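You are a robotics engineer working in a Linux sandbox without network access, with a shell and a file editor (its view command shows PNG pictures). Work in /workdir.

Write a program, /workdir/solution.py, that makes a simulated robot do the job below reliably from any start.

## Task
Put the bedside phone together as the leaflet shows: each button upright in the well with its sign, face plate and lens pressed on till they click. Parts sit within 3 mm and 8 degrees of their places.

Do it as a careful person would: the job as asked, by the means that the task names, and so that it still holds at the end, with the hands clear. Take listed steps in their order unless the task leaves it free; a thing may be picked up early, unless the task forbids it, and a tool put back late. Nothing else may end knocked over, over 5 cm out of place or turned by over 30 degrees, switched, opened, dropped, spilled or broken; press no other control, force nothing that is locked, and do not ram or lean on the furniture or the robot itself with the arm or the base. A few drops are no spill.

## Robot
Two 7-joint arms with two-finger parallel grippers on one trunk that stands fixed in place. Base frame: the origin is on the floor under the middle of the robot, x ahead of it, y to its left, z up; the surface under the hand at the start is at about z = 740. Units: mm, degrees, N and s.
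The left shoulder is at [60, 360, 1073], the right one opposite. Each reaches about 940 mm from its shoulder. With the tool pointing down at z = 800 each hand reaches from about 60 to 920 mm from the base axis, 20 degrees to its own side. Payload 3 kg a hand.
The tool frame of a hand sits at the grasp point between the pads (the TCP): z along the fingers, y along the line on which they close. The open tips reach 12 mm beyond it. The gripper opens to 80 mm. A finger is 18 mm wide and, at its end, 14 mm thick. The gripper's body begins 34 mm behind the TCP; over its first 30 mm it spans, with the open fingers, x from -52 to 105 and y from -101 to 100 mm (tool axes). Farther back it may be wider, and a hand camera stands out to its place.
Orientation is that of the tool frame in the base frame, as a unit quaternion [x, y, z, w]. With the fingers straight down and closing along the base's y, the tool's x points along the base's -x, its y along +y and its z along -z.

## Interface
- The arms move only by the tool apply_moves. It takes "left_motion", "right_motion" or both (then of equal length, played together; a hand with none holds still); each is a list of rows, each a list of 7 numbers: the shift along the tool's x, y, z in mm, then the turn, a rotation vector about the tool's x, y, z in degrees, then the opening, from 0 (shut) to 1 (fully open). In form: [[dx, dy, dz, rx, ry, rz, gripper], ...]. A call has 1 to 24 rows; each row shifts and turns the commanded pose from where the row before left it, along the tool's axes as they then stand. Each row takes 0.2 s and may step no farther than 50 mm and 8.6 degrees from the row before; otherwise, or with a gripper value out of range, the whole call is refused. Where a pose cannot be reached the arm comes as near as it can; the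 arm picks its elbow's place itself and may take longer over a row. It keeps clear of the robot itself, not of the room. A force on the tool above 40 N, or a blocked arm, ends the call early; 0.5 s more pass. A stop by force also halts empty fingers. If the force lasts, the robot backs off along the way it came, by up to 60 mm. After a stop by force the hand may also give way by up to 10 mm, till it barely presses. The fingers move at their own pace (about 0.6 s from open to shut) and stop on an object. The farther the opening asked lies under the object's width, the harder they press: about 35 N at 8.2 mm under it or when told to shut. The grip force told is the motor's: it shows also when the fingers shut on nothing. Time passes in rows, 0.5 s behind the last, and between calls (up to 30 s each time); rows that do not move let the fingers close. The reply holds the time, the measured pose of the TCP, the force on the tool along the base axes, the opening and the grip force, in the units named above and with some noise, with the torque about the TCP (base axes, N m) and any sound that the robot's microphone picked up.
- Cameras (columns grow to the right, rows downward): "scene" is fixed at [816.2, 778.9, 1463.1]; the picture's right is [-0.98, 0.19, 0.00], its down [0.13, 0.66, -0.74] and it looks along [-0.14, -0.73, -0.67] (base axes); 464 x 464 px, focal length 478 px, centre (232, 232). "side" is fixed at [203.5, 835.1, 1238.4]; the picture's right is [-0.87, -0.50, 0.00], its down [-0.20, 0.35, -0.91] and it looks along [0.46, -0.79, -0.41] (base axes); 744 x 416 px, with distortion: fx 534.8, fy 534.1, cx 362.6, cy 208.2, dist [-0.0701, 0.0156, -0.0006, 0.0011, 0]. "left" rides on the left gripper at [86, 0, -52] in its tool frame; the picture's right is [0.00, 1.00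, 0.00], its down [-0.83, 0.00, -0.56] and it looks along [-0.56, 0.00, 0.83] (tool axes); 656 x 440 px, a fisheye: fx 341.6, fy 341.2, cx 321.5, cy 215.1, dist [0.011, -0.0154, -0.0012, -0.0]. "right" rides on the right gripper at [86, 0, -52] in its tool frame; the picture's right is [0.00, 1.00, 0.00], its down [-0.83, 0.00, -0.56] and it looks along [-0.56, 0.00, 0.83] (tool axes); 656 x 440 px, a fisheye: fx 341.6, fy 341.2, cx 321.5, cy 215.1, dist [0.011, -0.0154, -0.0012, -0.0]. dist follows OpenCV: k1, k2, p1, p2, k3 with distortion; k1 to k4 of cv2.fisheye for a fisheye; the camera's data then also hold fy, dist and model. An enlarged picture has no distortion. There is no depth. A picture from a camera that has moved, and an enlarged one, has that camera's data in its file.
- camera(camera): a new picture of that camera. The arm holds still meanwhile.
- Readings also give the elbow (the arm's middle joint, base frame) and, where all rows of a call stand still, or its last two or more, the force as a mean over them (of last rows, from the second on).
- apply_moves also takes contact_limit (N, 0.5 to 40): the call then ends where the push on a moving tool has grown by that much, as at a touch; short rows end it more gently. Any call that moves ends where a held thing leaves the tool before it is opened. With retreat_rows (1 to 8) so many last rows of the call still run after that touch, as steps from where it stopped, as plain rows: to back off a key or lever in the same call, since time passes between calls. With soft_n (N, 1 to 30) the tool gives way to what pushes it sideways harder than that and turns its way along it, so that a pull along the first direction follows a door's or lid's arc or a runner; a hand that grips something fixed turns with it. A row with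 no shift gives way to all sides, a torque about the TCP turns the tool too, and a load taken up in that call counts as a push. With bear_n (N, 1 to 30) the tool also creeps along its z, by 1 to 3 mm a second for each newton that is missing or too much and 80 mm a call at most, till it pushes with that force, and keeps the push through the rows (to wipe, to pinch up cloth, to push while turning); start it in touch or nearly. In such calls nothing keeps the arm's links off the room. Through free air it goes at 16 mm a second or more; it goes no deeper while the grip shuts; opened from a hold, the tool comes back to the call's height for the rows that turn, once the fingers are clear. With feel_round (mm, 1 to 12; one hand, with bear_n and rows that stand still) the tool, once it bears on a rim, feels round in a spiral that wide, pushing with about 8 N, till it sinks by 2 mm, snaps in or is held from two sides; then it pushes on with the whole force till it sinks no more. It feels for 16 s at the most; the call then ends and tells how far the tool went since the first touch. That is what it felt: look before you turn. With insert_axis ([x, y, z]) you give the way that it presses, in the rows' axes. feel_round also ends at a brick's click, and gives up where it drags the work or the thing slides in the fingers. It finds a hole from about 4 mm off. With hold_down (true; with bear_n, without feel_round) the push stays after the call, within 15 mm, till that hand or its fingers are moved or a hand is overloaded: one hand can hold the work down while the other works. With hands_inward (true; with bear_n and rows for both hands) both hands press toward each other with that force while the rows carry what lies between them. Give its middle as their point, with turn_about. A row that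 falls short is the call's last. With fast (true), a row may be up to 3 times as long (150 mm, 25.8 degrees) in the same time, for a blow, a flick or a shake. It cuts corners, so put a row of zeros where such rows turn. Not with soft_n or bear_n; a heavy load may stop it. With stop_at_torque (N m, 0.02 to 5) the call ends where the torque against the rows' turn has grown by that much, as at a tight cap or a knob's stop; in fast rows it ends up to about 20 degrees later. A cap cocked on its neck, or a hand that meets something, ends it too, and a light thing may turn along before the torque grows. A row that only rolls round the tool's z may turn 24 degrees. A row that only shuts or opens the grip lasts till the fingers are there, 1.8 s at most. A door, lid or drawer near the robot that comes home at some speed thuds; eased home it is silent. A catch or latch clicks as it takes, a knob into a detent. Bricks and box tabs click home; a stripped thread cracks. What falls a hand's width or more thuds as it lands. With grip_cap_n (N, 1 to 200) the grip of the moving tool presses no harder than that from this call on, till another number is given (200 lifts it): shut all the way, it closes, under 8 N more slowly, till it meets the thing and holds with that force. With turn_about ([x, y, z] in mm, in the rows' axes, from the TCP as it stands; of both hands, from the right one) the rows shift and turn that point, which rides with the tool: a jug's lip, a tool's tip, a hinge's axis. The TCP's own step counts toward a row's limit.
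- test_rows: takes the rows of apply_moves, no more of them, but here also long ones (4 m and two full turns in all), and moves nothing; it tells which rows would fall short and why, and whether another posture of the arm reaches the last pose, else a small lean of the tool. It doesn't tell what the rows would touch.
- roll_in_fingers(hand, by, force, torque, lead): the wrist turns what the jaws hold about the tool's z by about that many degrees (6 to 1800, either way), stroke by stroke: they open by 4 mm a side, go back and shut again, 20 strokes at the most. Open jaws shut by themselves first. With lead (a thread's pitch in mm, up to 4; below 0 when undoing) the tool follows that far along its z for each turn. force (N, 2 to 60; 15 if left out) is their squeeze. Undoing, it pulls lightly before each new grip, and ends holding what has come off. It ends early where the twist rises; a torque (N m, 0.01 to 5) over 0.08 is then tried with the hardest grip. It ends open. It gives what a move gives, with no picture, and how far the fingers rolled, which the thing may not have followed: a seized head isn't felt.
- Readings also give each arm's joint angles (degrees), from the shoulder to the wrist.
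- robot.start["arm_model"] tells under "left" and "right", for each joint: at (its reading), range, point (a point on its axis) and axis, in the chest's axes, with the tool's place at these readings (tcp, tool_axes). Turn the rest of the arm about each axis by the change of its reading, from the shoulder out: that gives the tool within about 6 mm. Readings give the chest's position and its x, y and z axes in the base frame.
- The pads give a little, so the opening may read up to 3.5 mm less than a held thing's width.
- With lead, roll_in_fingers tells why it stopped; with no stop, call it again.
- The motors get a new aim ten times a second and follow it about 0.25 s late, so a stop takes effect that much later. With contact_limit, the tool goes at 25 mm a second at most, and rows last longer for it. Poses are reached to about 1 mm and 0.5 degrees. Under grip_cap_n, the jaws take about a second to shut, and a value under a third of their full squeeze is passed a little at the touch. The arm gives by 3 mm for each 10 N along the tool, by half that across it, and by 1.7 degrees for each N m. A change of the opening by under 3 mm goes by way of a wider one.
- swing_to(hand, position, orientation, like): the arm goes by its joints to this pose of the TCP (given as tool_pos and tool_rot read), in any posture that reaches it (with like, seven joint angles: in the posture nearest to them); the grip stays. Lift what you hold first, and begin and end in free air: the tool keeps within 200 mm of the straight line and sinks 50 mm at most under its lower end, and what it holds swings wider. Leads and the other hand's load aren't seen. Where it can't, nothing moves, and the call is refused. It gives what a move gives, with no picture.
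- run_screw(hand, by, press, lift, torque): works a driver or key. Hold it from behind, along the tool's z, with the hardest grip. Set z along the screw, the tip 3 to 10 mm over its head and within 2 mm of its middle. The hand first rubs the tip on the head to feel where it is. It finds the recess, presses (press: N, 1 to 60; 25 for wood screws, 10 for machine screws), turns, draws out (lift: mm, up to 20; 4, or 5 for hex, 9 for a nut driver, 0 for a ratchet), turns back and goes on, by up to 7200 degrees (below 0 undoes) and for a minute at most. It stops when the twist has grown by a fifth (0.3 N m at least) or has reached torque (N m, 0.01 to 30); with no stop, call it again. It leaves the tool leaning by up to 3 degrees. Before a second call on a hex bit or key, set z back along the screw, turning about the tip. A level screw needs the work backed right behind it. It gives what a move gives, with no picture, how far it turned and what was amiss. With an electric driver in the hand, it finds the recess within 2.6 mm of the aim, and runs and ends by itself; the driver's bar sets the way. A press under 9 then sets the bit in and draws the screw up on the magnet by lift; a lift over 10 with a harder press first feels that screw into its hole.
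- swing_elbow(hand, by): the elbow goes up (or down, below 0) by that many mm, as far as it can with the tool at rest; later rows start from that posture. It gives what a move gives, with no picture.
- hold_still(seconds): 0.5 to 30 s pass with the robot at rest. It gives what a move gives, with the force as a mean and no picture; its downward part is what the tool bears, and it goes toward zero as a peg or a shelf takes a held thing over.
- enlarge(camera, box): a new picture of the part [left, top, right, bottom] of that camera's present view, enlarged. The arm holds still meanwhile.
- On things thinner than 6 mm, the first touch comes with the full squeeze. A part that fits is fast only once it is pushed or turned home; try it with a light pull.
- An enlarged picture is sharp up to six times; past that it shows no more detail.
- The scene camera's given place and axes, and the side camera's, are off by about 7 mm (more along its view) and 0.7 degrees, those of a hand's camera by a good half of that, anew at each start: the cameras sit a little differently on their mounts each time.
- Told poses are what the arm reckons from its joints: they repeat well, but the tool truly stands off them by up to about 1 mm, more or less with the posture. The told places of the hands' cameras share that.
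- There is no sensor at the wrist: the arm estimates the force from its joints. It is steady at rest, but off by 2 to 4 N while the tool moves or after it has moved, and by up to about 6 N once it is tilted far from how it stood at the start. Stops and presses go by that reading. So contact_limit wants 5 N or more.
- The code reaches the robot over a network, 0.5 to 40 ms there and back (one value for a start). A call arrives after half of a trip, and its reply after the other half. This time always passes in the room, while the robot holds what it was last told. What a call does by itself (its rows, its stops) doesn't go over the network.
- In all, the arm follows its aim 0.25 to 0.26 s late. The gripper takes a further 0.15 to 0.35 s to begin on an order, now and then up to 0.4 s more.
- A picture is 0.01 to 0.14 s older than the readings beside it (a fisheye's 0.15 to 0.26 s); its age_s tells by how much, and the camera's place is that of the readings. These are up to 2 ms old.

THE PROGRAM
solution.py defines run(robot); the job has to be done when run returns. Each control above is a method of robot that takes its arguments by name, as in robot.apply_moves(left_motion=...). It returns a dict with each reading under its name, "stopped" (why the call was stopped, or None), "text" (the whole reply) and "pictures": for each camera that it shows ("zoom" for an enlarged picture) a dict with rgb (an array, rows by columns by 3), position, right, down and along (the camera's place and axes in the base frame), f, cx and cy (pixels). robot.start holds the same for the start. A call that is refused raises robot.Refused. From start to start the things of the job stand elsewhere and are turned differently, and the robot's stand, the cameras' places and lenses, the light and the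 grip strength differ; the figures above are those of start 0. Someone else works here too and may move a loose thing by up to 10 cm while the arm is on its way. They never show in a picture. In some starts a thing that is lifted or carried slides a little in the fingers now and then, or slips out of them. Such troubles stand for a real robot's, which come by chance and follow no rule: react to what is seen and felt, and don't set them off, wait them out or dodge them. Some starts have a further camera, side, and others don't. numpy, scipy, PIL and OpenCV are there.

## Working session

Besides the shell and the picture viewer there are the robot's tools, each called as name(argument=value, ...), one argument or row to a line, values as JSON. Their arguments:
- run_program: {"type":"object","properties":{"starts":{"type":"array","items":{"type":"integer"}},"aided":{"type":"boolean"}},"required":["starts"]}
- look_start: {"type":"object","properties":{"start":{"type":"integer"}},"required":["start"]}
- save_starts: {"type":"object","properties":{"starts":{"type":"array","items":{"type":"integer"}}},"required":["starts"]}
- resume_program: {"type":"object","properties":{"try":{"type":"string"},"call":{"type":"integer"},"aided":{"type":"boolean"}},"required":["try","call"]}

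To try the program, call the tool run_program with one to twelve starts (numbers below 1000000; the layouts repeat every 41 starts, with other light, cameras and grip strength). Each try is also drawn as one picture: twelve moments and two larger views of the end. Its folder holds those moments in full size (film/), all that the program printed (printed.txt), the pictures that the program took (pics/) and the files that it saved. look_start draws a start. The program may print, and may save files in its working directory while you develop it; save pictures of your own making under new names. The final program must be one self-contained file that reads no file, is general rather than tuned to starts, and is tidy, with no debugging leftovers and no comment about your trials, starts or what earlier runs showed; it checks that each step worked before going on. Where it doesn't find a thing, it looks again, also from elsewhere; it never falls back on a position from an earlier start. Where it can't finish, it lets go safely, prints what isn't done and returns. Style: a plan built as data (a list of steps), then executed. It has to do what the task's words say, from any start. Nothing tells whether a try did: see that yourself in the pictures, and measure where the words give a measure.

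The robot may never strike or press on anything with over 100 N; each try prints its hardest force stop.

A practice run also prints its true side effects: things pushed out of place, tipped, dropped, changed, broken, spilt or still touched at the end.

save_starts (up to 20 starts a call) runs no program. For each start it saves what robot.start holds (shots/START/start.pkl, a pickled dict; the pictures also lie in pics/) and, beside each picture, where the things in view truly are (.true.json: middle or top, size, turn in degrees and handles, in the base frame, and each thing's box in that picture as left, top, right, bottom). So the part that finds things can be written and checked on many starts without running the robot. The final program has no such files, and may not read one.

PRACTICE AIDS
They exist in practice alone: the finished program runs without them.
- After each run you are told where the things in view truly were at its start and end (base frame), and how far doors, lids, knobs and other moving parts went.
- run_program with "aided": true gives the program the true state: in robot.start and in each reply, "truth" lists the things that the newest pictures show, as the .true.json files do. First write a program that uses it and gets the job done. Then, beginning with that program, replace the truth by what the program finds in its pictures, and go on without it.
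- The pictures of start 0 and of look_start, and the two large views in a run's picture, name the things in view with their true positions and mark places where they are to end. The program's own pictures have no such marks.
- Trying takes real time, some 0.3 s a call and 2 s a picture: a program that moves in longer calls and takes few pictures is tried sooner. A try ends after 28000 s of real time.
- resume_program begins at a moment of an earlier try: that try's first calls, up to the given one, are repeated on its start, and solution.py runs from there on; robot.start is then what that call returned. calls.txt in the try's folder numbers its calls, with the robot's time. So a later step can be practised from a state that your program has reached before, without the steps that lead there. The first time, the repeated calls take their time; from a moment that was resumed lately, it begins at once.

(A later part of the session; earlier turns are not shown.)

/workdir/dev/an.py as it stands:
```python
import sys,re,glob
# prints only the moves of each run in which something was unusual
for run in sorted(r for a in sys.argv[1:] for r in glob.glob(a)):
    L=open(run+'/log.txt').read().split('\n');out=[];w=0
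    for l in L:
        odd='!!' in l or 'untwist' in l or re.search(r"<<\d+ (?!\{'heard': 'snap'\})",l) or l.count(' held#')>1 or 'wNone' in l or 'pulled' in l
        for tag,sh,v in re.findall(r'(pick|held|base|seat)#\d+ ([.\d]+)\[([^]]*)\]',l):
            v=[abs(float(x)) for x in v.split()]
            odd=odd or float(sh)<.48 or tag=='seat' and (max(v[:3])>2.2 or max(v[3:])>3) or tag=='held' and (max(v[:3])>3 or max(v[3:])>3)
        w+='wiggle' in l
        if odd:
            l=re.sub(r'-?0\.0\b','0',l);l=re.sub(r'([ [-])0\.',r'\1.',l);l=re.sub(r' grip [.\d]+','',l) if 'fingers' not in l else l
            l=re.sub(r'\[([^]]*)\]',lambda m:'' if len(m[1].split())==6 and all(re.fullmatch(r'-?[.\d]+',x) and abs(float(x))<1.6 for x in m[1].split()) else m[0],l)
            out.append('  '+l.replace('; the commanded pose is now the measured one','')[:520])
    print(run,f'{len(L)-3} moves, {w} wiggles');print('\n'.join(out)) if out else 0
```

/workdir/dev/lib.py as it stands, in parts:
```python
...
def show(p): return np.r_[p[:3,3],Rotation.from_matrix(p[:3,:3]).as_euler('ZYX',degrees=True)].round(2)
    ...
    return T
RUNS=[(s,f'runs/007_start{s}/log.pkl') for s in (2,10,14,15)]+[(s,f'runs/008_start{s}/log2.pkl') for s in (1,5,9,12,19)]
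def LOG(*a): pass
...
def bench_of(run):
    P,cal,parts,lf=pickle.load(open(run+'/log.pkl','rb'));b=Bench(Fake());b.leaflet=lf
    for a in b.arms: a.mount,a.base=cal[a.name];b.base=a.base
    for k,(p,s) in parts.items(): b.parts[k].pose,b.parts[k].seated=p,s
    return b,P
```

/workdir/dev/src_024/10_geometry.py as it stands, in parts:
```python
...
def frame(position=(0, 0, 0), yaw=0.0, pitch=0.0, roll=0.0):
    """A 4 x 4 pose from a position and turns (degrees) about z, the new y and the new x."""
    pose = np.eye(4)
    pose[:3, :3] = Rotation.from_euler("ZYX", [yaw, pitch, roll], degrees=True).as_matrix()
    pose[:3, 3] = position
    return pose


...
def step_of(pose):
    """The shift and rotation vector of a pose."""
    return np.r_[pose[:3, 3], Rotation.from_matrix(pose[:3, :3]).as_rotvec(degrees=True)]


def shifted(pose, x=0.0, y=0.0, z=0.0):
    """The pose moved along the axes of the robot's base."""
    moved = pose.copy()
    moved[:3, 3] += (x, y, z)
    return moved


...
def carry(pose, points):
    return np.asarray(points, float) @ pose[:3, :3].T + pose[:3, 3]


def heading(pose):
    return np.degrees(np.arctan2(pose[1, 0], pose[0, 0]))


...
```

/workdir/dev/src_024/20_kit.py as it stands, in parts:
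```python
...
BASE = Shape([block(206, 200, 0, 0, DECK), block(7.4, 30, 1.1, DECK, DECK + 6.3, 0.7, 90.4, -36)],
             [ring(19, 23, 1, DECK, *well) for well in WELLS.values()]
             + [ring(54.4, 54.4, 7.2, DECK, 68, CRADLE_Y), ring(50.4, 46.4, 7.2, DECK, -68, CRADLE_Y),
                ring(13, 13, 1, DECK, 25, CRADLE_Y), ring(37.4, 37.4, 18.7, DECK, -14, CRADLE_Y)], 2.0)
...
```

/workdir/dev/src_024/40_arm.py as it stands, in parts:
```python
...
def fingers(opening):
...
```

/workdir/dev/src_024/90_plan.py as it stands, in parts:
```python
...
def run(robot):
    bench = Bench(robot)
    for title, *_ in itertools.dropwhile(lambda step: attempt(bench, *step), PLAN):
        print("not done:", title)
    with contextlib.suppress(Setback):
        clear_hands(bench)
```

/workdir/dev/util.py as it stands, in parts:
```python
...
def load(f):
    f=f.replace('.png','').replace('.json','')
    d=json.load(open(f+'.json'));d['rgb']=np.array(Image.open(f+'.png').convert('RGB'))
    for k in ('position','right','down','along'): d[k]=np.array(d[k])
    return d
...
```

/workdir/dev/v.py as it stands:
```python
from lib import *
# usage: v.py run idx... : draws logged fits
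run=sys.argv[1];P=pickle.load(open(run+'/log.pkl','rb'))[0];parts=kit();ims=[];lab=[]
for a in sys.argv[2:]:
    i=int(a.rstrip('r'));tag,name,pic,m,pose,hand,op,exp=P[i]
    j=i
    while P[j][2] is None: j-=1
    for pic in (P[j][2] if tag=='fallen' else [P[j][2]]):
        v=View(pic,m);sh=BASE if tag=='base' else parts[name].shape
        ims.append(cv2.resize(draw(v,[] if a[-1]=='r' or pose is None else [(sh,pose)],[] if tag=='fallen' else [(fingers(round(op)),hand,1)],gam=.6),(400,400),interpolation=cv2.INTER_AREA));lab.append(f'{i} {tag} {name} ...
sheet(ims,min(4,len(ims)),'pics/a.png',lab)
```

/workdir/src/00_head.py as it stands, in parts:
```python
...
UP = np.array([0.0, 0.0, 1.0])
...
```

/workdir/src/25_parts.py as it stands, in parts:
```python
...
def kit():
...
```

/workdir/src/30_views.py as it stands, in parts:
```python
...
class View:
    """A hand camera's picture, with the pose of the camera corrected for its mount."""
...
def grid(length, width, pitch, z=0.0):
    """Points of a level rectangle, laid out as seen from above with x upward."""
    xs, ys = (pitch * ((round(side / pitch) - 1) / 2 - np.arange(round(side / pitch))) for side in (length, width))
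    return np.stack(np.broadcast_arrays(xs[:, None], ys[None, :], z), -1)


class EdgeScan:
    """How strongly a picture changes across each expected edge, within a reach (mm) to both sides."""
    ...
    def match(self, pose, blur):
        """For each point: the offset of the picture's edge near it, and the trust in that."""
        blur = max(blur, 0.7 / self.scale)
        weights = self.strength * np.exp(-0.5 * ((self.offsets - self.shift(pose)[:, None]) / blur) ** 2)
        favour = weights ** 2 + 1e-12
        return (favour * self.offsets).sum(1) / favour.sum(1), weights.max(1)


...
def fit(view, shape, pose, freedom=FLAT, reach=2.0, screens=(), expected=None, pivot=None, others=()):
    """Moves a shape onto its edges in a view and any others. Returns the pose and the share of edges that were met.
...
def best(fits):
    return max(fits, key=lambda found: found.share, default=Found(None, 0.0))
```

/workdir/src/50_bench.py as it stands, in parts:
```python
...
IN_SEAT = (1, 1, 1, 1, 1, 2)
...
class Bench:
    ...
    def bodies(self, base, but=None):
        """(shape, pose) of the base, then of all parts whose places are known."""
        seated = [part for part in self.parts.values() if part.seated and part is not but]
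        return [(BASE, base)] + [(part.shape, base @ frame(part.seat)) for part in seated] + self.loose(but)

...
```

```bash
cd /workdir; python dev/an.py 'runs/025_*' | cut -c1-420
```

```text
runs/025_start42 29 moves, 1 wiggles
  1 @104 r [90 -10] w15 pick#12 .83 DROP .96 [-5.5 -17.2 67.7] !! TEST DROP rebase .61 seat#13 .32 askew .84 fallen#14 .74[3 -6 38] lean 58
  1 @128 r [35 34] wNone STAGE[-180 -15] pick#15 .82 down 0 [.1 -.1 -.4] n:1.61
  2 @158 r [0 0] w19 pick#20 .84 DROP .88 [-2.7 -70.4 67.6] !! TEST DROP rebase .58 fallen#21 .80[0 -38 38] lean 64
  2 @180 l [-31 39] wNone STAGE[-180 -15] pick#22 .90[.8 -2.0 -2.0 -.1 -.1 .1] down 0 [-.6 0 -.2] untwist False n:2.63
  3 @211 r [0 0] w19 pick#27 .86 DROP .54 [84.6 -189.8 67.6] !! TEST DROP rebase .64 n:3.63
  # @343 r [90 10] w15 pick#64 .82 held#65 .80 base#66 .50 down 8.75 [.3 -.1 9.0] seat#67 .84 confirm  seat#68 .42 askew .69 seat#69 .54 askew .71 seat#70 .53 askew .79 seat#71 .56 askew .82 seat#72 .56 askew .75 seat#73 .59 askew .74 seat#74 .58 askew .85 seat#75 .54 askew .84 seat#76 .61 seat#77 .64 seat#78 .65 seat#79 .66 seat#80 .68 seat#81 .70 seat#82 .73 seat#83 .66 seat#84 .61 seat#85 .75 seat#86 .92 seat#87 .
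  face plate @372 l [-90 0] w16 pick#90 .77[-1.7 -.3 -.2 0 0 .4] DROP .38 [12.1 92.7 77.1] !! TEST DROP rebase .44 rebase .44 rebase .53 fallen#91 .75[11 93 38] lean 0
  face plate @394 l [0 -0] wNone STAGE[-150 -225] pick#92 .73 down 0 [-.3 -.2 .4] large .77 .40 .74 .43
  lens @426 l [0 0] w37.8 pick#97 .89[1.9 -1.6 0 0 0 0] DROP .47 [80.5 130.2 63.1] !! TEST DROP rebase .62 n:lens.67
  lens @443 l [15 -10] wNone STAGE[-105 -180] pick#98 .88 down 0 [-.1 -.1 .5] n:lens.72
runs/025_start44 17 moves, 1 wiggles
  5 @156 r [180 10] w19 pick#28 .87 DROP 1 [-25.9 -35.1 58.6] !! TEST DROP rebase .58 seat#29 .80
  8 @198 r [0 0] w19 pick#38 .87 DROP .61 [-51.6 -169.5 67.6] !! TEST DROP rebase .55 fallen#39 .50[-59 -197 9] lean 97 fallen#40 .42[-117 -58 57] lean 113 fallen#41 .61[102 -27 28] lean 123
  8 @228 l [-45 -6] wNone pick#42 .48[-.9 3.7 1.1 -.6 0 2.6] grip .00 !! the fingers didn't get it rebase .58 fallen#43 .42[-112 -29 55] lean 71 fallen#44 .75[-57 -198 9] lean 97
  8 @253 l [-90 -27] wNone STAGE[-90 -255] pick#45 .90 down 0 [.1 -.1 .2] n:8.73
  0 @306 r [90 -10] w15 pick#58 .87 DROP 1 [-71.7 -35.4 58.6] !! TEST DROP rebase .51 seat#59 .36 askew .64 fallen#60 .49[-77 -28 38] lean 108 fallen#61 .51[99 -26 33] lean 123 fallen#62 .41[-277 -58 28] lean 67 seat#63 .27 askew .56 fallen#64 .53[-83 -33 39] lean 89 !! no hand can pick it up rebase .51 seat#65 .36 askew .61 fallen#66 .57[-83 -33 40] lean 84 !! no hand can pick it up rebase .51 seat#67 .36 askew .62 
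runs/025_start46 7 moves, 0 wiggles
  red @61 r [180 30] w19 pick#0 .90 DROP .75 [-8.3 -26.1 68.9] !! TEST DROP rebase .78 fallen#1 .72[-8 -26 42] lean 0
  red @82 r [135 -10] wNone STAGE[-195 -60] pick#2 .80 down 0 [.1 -.2 -.1] n:red.66
  2 @145 r [0 -29] w19 pick#19 .86[2.3 .8 0 0 0 .3] held#20 .67[-3.2 .4 .6 .2 4.1 0] base#21 .83 down 8.00 [.5 .3 8.7] seat#22 .56 askew .99 !! it doesn't sit right rebase .69 seat#23 .36 askew .86 fallen#24 .61[-4 -36 35] lean 59 !! no hand can pick it up rebase .70 seat#25 .35 askew .87 fallen#26 .73[-4 -36 34] lean 56 !! no hand can pick it up rebase .69 seat#27 .39 askew .86 fallen#28 .77[-4 -36 35] lean 56 !! no
runs/025_start47 28 moves, 2 wiggles
  red @65 r [0 -10] w19 pick#0 .30[3.3 -9.5 0 0 0 -3.2] !! it isn't where it was rebase .82 n:red.59 fallen#1 .73[11 -338 12] lean 0
  9 @223 r [180 0] w19 pick#46 .88 DROP .99 [-50 -64.0 67.6] !! TEST DROP rebase .61 seat#47 .34 askew .98 fallen#48 .82[-86 -55 42] lean 0
  9 @249 r [0 0] wNone STAGE[-30 -180] pick#49 .88 down 0 [-.3 0 .1] n:9.72
  0 @288 r [0 0] w19 pick#58 .88 DROP .59 [-104.2 -37.1 67.6] !! TEST DROP rebase .57 n:0.68
  # @319 r [180 0] w19 pick#63 .88 DROP .54 [6.3 -107.2 67.6] !! TEST DROP rebase .56 fallen#64 .39[12 -57 48] lean 160 fallen#65 .38[-99 -43 25] lean 76 fallen#66 .68[-54 -255 9] lean 97
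  # @350 r [0 52] wNone STAGE[-180 -255] pick#67 .91[.1 .1 -1.1 -.6 0 -1.6] down 0 [-.1 0 -.2] n:#.76
  # @366 r [180 -10] w19 untwist False pick#68 .90 held#69 .86 base#70 .60 down 6.25 [-.2 .1 6.5] seat#71 .88 confirm  seat#72 .52 askew .79 seat#73 .61 seat#74 .61 seat#75 .60 askew .75 seat#76 .64 seat#77 .69 seat#78 .65 seat#79 .60 seat#80 .60 askew .83 seat#81 .65 seat#82 .70 seat#83 .63 seat#84 .71 seat#85 .73 seat#86 .71 seat#87 .76 seat#88 .82 seat#89 .91
  sounder @428 l [-30 10] w36 pick#98 .85[.9 .7 0 0 0 4.9] <<434 stopped in row 9 (left hand): the held thing left the tool>> !! stopped in row 9 (left hand): the held thing left the tool rebase .64 n:sounder.75
  plunger @453 l [0 10] w12 pick#103 .90 DROP .33 [-81.3 118.7 69.3] !! TEST DROP rebase .64 n:plunger.75
runs/025_start48 4 moves, 0 wiggles
  green @78 l [180 20] w19 pick#4 .85 held#5 .77 base#6 .68 down 7.75 [.3 -.3 7.8] seat#7 .55 askew .83 !! it doesn't sit right rebase .79 seat#8 .73
  blue @108 l [180 20] w19 pick#12 .85 DROP .98 [58.0 -64.0 68.5] !! TEST DROP rebase .78 seat#13 .42 askew .62 fallen#14 .56[57 -66 36] lean 66 !! no hand can pick it up rebase .76 seat#15 .38 askew .67 fallen#16 .69[60 -64 34] lean 53 !! no hand can pick it up rebase .78 seat#17 .40 askew .67 fallen#18 .51[60 -65 33] lean 55 seat#19 .36 askew .59 fallen#20 .51[58 -66 35] lean 65 seat#21 .35 askew .65 fallen#22 .58[
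runs/025_start51 29 moves, 1 wiggles
  blue @92 r [-0 -29] w19 pick#8 .88 DROP 1 [58.7 -65.7 58.6] !! TEST DROP rebase .72 seat#9 .79
  6 @171 r [180 0] w19 pick#30 .86 DROP 1 [-27.0 -63.4 58.6] !! TEST DROP rebase .61 seat#31 .41 askew .85 fallen#32 .67[-26 -66 36] lean 34
  6 @196 r [0 34] wNone STAGE[-165 -210] pick#33 .94 down 0 [-.3 -.5 0] n:6.68
  9 @246 r [0 0] w19 pick#46 .88 DROP 1 [-50.5 -64.5 58.7] !! TEST DROP rebase .58 seat#47 .88
  face plate @315 r [90 -25] w16 pick#78 .74[1.5 -.3 2.3 0 0 0] held#79 .58 base#80 .47 down 6 [.1 0 5.5] seat#81 .70[.7 0 1.7 .1 .1 -.2] <<333 {'heard': 'snap'}>> press [-.2 -.5 -.2]
  plunger @374 l [180 10] w12 pick#93 .83[-3.1 .4 -2.3 0 0 -.4] DROP 1 [24.6 64.3 60.1] !! TEST DROP rebase .63 seat#94 .32 askew .96 fallen#95 .81[13 66 42] lean 180
  plunger @398 l [0 -0] wNone pick#96 .98[-.4 .2 0 0 0 2.0] down 0 [.4 0 .1] n:plunger.67
  handset @440 l [180 0] w38 pick#106 .70 DROP .36 [-105.0 -101.2 88.0] !! TEST DROP rebase .63 large .58 .42 .63 .53
  handset @456 l [-139 -9] wNone STAGE[-165 -195] pick#107 .60 down 0 [.4 -.2 .3] large .53 .39 .57 .43
```

```bash
cd /workdir; python dev/v.py runs/025_start46 20 22 26; cp pics/a.png /tmp/1.png; python dev/v.py runs/025_start48 7 13 16; cp pics/a.png /tmp/2.png; python dev/v.py runs/025_start44 41 66; python -c "
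import cv2,numpy as np
cv2.imwrite('pics/a.png',np.vstack([cv2.imread(f) for f in ('/tmp/1.png','/tmp/2.png','pics/a.png')]))"
```

```text
(no output)
```

View /workdir/pics/a.png

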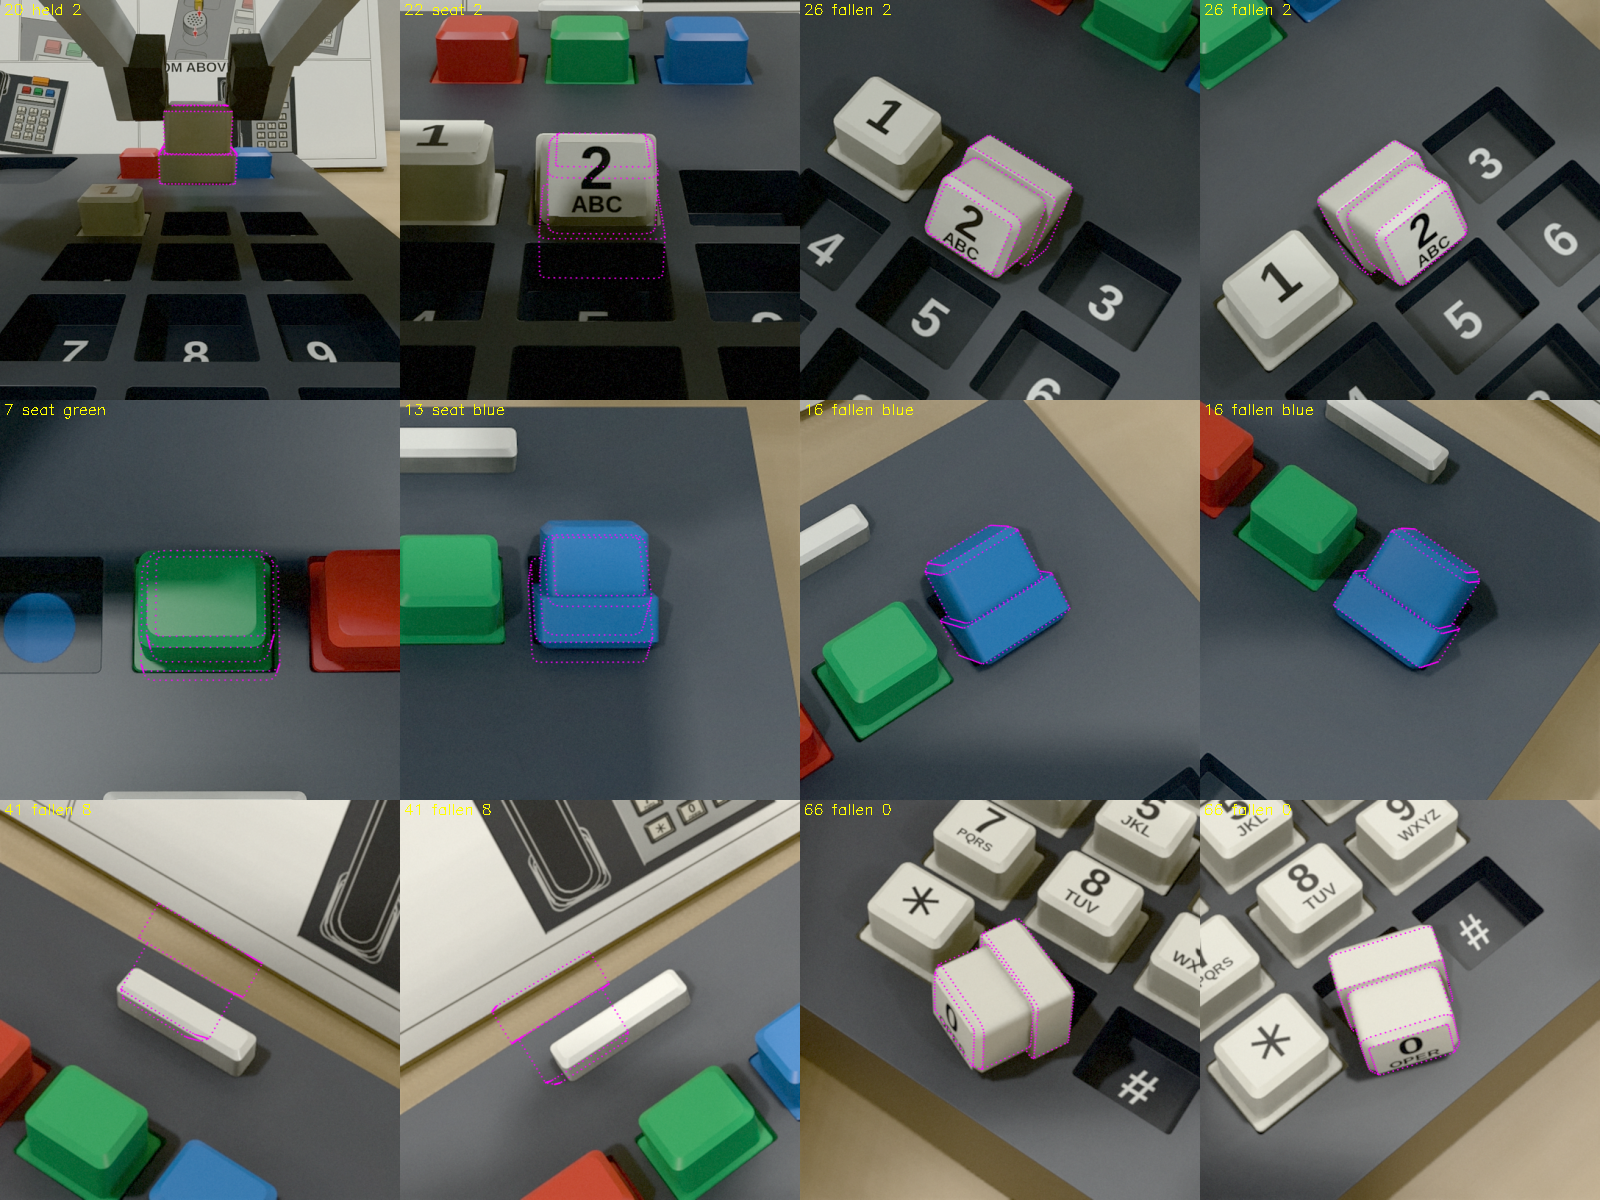

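```bash
cd /workdir; python - <<'E'
import re,glob,collections,numpy as np
D=collections.defaultdict(list)
for f in glob.glob('/workdir/runs/02[01245]_*/log.txt'):
    for l in open(f):
        m=re.match(r'(\S+) @\d+ (\w) \[(\S+) (\S+)\] w(19|15) .*?held#\d+ [.\d]+\[([^]]*)\].*? down ([.\d]+) \[([^]]*)\]',l)
        if m and 'STAGE' not in l:
            h=np.array(m[6].split(),float);d=np.array(m[8].split(),float)
            D[int(float(m[4]))].append((float(m[7])>3,'wiggle' in l,h[2],abs(h[4]),float(m[7]),d[2]))
for k in sorted(D):
    a=np.array(D[k]);dr=a[a[:,0]>0]
    print(k,len(a),'drops',len(dr),'wiggles',a[:,1].sum(),'heldz',np.percentile(a[:,2],[10,50,90]).round(1),'pitch',np.percentile(a[:,3],[50,90]).round(1),'short',np.percentile(dr[:,4],[10,50,90,100]) if len(dr) else '')
E
```

```text
-29 9 drops 7 wiggles 1.0 heldz [0.1 0.4 0.7] pitch [0.4 1.3] short [7.4 7.5 8.  8. ]
-25 10 drops 10 wiggles 4.0 heldz [0.2 0.4 0.7] pitch [0.4 0.5] short [7.25  7.875 8.275 8.5  ]
-20 24 drops 11 wiggles 5.0 heldz [-0.   0.6  0.8] pitch [0.2 0.7] short [7.5 8.  8.5 9. ]
-10 71 drops 42 wiggles 9.0 heldz [0.  0.6 1.2] pitch [0.4 0.9] short [7.25  7.75  8.725 9.5  ]
0 188 drops 117 wiggles 38.0 heldz [-0.2  0.7  1.5] pitch [0.3 0.8] short [ 6.75  7.75  8.75 10.  ]
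10 49 drops 38 wiggles 4.0 heldz [-0.1  0.9  1.5] pitch [0.2 0.7] short [ 6.425  7.75   8.75  10.   ]
20 22 drops 11 wiggles 1.0 heldz [-0.7  0.6  1.4] pitch [0.3 0.5] short [7.   7.75 9.   9.  ]
30 18 drops 13 wiggles 6.0 heldz [-0.1  1.   2.2] pitch [0.2 0.6] short [ 7.3   8.    9.75 10.  ]
```

```bash
cd /workdir; grep -hE "^face plate.* press" runs/02[01245]_*/log.txt | sed -E 's/face plate @[0-9]+ (.) \[([^]]*)\].* press \[[^ ]+ [^ ]+ ([^]]*)\].*/\1 \2 \3/' | sort -k3n | awk '{printf "%s/%s:%s  ",$1,$3,$4}'; echo; cat > dev/k1.py <<'E'
from lib import *
import multiprocessing as mp
cv2.setNumThreads(1)
def one(run):
    b,P=bench_of(run);out=[]
    for p in b.parts.values(): p.pose=None;p.seated=False
    for i,e in enumerate(P):
        if e[0]!='seat' or e[2] is None or (i+1<len(P) and P[i+1][2] is None): continue
        tag,name,pic,m,pose,hand,op,exp=e;p=b.parts[name]
        if exp[2,3]<750 or p.kind.large: continue
        v=View(pic,m);base=exp@inv(frame(p.seat,180*round(heading(exp)/180) if p.period>=180 else round(heading(exp)/p.period)*p.period))
        sc=[(fingers(round(op)),hand,1)]+[(s,q,-0.3 if s is BASE else 1) for s,q in b.bodies(base,p)]
        f=fit(v,p.shape,exp,IN_SEAT,2.5,sc)
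        if f.share<.7:
            g=best(fit(v,p.shape,shifted(exp,*d),IN_SEAT,2,sc) for d in grid(4.5,4.5,1.5).reshape(-1,3))
            out.append(f'{run[5:]}#{i} {name} {f.share:.2f}>{g.share:.2f}')
        p.seated=True
    return out
with mp.Pool() as p:
    print('; '.join(sum(p.map(one,sorted(glob.glob('runs/02[245]_*'))),[])).replace('start',''))
E
OMP_NUM_THREADS=1 python dev/k1.py
```

```text
l/-29:0.6  l/-25:0.4  l/-25:0.7  r/-25:-0.2  r/-25:-0.2  r/-25:-0.7  r/-25:1.0  l/-20:0.3  l/-20:0.6  l/-20:0.7  l/-20:0.7  l/-10:0.1  l/-10:0.5  r/-10:0.5  l/0:-0.3  l/0:0.2  l/0:0.3  l/0:0.3  l/0:0.3  l/0:0.6  l/0:0.8  r/0:-0.1  r/0:-0.4  
022_49#30 3 0.61>0.84; 022_49#46 7 0.69>0.71; 022_56#79 # 0.49>0.75; 024_56#31 2 0.58>0.83; 024_56#39 4 0.67>0.93; 024_56#77 # 0.58>0.73; 024_59#18 1 0.53>0.78; 024_97#78 # 0.52>0.72; 025_42#13 1 0.32>0.37; 025_42#83 red 0.66>0.68; 025_42#84 green 0.61>0.76; 025_44#59 0 0.36>0.38; 025_44#63 0 0.27>0.32; 025_44#65 0 0.36>0.37; 025_44#67 0 0.36>0.37; 025_44#72 0 0.28>0.33; 025_46#22 2 0.56>0.56; 025_46#23 2 0.36>0.50; 025_46#25 2 0.35>0.47; 025_46#27 2 0.39>0.53; 025_47#47 9 0.34>0.47; 025_48#7 green 0.55>0.80; 025_48#13 blue 0.42>0.41; 025_48#15 blue 0.38>0.41; 025_48#17 blue 0.40>0.43; 025_48#19 blue 0.36>0.39; 025_48#21 blue 0.35>0.42; 025_51#31 6 0.41>0.51; 025_51#94 plunger 0.32>0.35
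```

```bash
cd /workdir; cat > dev/k2.py <<'E'
from lib import *
import multiprocessing as mp
cv2.setNumThreads(1)
def one(run):
    P=pickle.load(open(run+'/log.pkl','rb'))[0];out=[];parts=kit()
    for i,e in enumerate(P):
        if e[0]!='held': continue
        tag,name,pic,m,pose,hand,op,exp=e;p=parts[name];v=View(pic,m);sc=[(fingers(round(op)),hand,1)]
        pivot=frame(p.kind.handle-UP*p.kind.depth/2,heading(inv(exp)@hand))
        st=functools.partial(fit,v,p.shape,screens=sc,expected=exp,pivot=pivot)
        s0=EdgeScan(v,p.shape,pose,1,sc).match(pose,.25)[1].mean()
        g=best(st(exp@pivot@frame((x,y,z))@inv(pivot),(1.2,1,1,1,2,1),1.5) for x in (0,) for y in(-1.5,0,1.5) for z in (-1.5,0,1.5))
        d=step_of(inv(pose@pivot)@g.pose@pivot);db=carry(inv(pose@frame(yaw=heading(pivot))),g.pose[:3,3])
        out.append((f'{run[5:]}#{i} {name} p{show(hand)[4]:.0f} {s0:.2f}>{g.share:.2f} {db.round(1)}{d[3:].round(0)}'.replace('start',''),g.share-s0,norm(db[:2]),*step_of(inv(exp@pivot)@g.pose@pivot)))
    return out
with mp.Pool() as p:
    R=sum(p.map(one,sorted(glob.glob('runs/02[45]_*'))),[])
print(len(R));print('\n'.join(r[0] for r in R if abs(r[1])>.05 or r[2]>.9));A=np.array([r[1:] for r in R]);print(np.percentile(A,[5,25,50,75,95],axis=0))
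E
OMP_NUM_THREADS=1 python dev/k2.py
```

```text
244
024_100#16 1 p-0 0.91>0.85 [ 0.6  0.1 -0.6][0. 0. 0.]
024_100#49 9 p-1 0.85>0.80 [ 0.4  0.1 -0.4][1. 0. 0.]
024_100#95 plunger p19 0.90>0.85 [ 0.5  0.  -1. ][0. 0. 0.]
024_52#1 red p-20 0.63>0.58 [ 0.9  0.4 -0.3][ 1. -0.  0.]
024_52#21 3 p0 0.81>0.73 [ 0.7 -0.  -0.8][-0.  1. -0.]
024_56#25 1 p-10 0.82>0.75 [ 0.9 -0.1 -0.8][-0.  0. -0.]
024_56#29 2 p0 0.86>0.80 [ 0.4  0.1 -0.5][1. 0. 0.]
024_56#56 8 p46 0.79>0.47 [ 2.1 -1.2 -0.4][-0. -2. -0.]
024_59#16 1 p-0 0.82>0.71 [ 0.8 -0.1 -1.1][-0.  1. -0.]
024_59#20 2 p-10 0.67>0.57 [ 1.2  0.3 -1. ][1. 1. 0.]
024_59#48 9 p0 0.74>0.66 [ 0.8  0.1 -0.8][0. 1. 0.]
024_59#60 # p0 0.71>0.64 [ 0.9 -0.2 -0.8][-0.  0. -0.]
024_92#94 plunger p-10 0.68>0.79 [-1.4 -0.   0.4][-0.  7. -0.]
024_93#17 2 p0 0.78>0.64 [ 0.9 -0.  -1.2][-1.  1. -0.]
024_93#21 3 p-0 0.79>0.67 [ 0.8 -0.1 -1.1][-1.  1. -0.]
024_93#25 4 p-0 0.81>0.68 [ 1.1  0.2 -1.4][-0.  1. -0.]
024_93#30 5 p-10 0.82>0.75 [ 0.7  0.  -0.5][ 0.  0. -0.]
024_93#38 7 p0 0.81>0.75 [ 0.8 -0.2 -1. ][-1.  1. -0.]
024_93#42 8 p0 0.77>0.69 [ 0.7 -0.1 -0.8][-1.  1. -0.]
024_93#46 9 p10 0.83>0.69 [ 1.2  0.3 -2.1][ 0.  1. -0.]
024_97#57 8 p46 0.80>0.44 [ 0.9 -0.  -0.8][-0.  2. -0.]
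025_42#33 4 p-10 0.59>0.54 [ 0.5  0.1 -0.7][0. 2. 0.]
025_42#37 5 p-0 0.78>0.73 [ 0.6  0.2 -0.7][1. 1. 0.]
025_42#108 plunger p-10 0.91>0.84 [ 0.9  0.  -0.7][-0.  1.  0.]
025_44#17 2 p10 0.88>0.82 [ 0.5 -0.  -0.7][ 0.  0. -0.]
025_44#21 3 p-10 0.69>0.63 [ 0.5  0.1 -0.4][0. 1. 0.]
025_44#31 6 p-0 0.78>0.71 [ 0.7 -0.  -0.9][-0.  1.  0.]
025_46#20 2 p-29 0.67>0.67 [ 2.7 -0.1  0.6][-0. -5. -0.]
025_51#15 2 p10 0.85>0.80 [ 0.5  0.3 -0.8][1. 0. 0.]
025_51#19 3 p11 0.85>0.77 [ 0.7  0.1 -1.2][-0.  1. -0.]
025_51#35 6 p-0 0.85>0.38 [2.9 0.4 3.2][0. 0. 0.]
[[-0.07  0.03 -1.23 -0.77 -0.17 -0.32 -0.53 -0.27]
 [-0.02  0.1  -0.57 -0.29  0.2  -0.1  -0.13 -0.09]
 [-0.    0.25 -0.13 -0.03  0.46  0.03  0.11 -0.02]
 [ 0.01  0.45  0.32  0.22  0.71  0.19  0.34  0.06]
 [ 0.03  0.86  0.94  0.9   1.09  0.44  0.69  0.21]]
```

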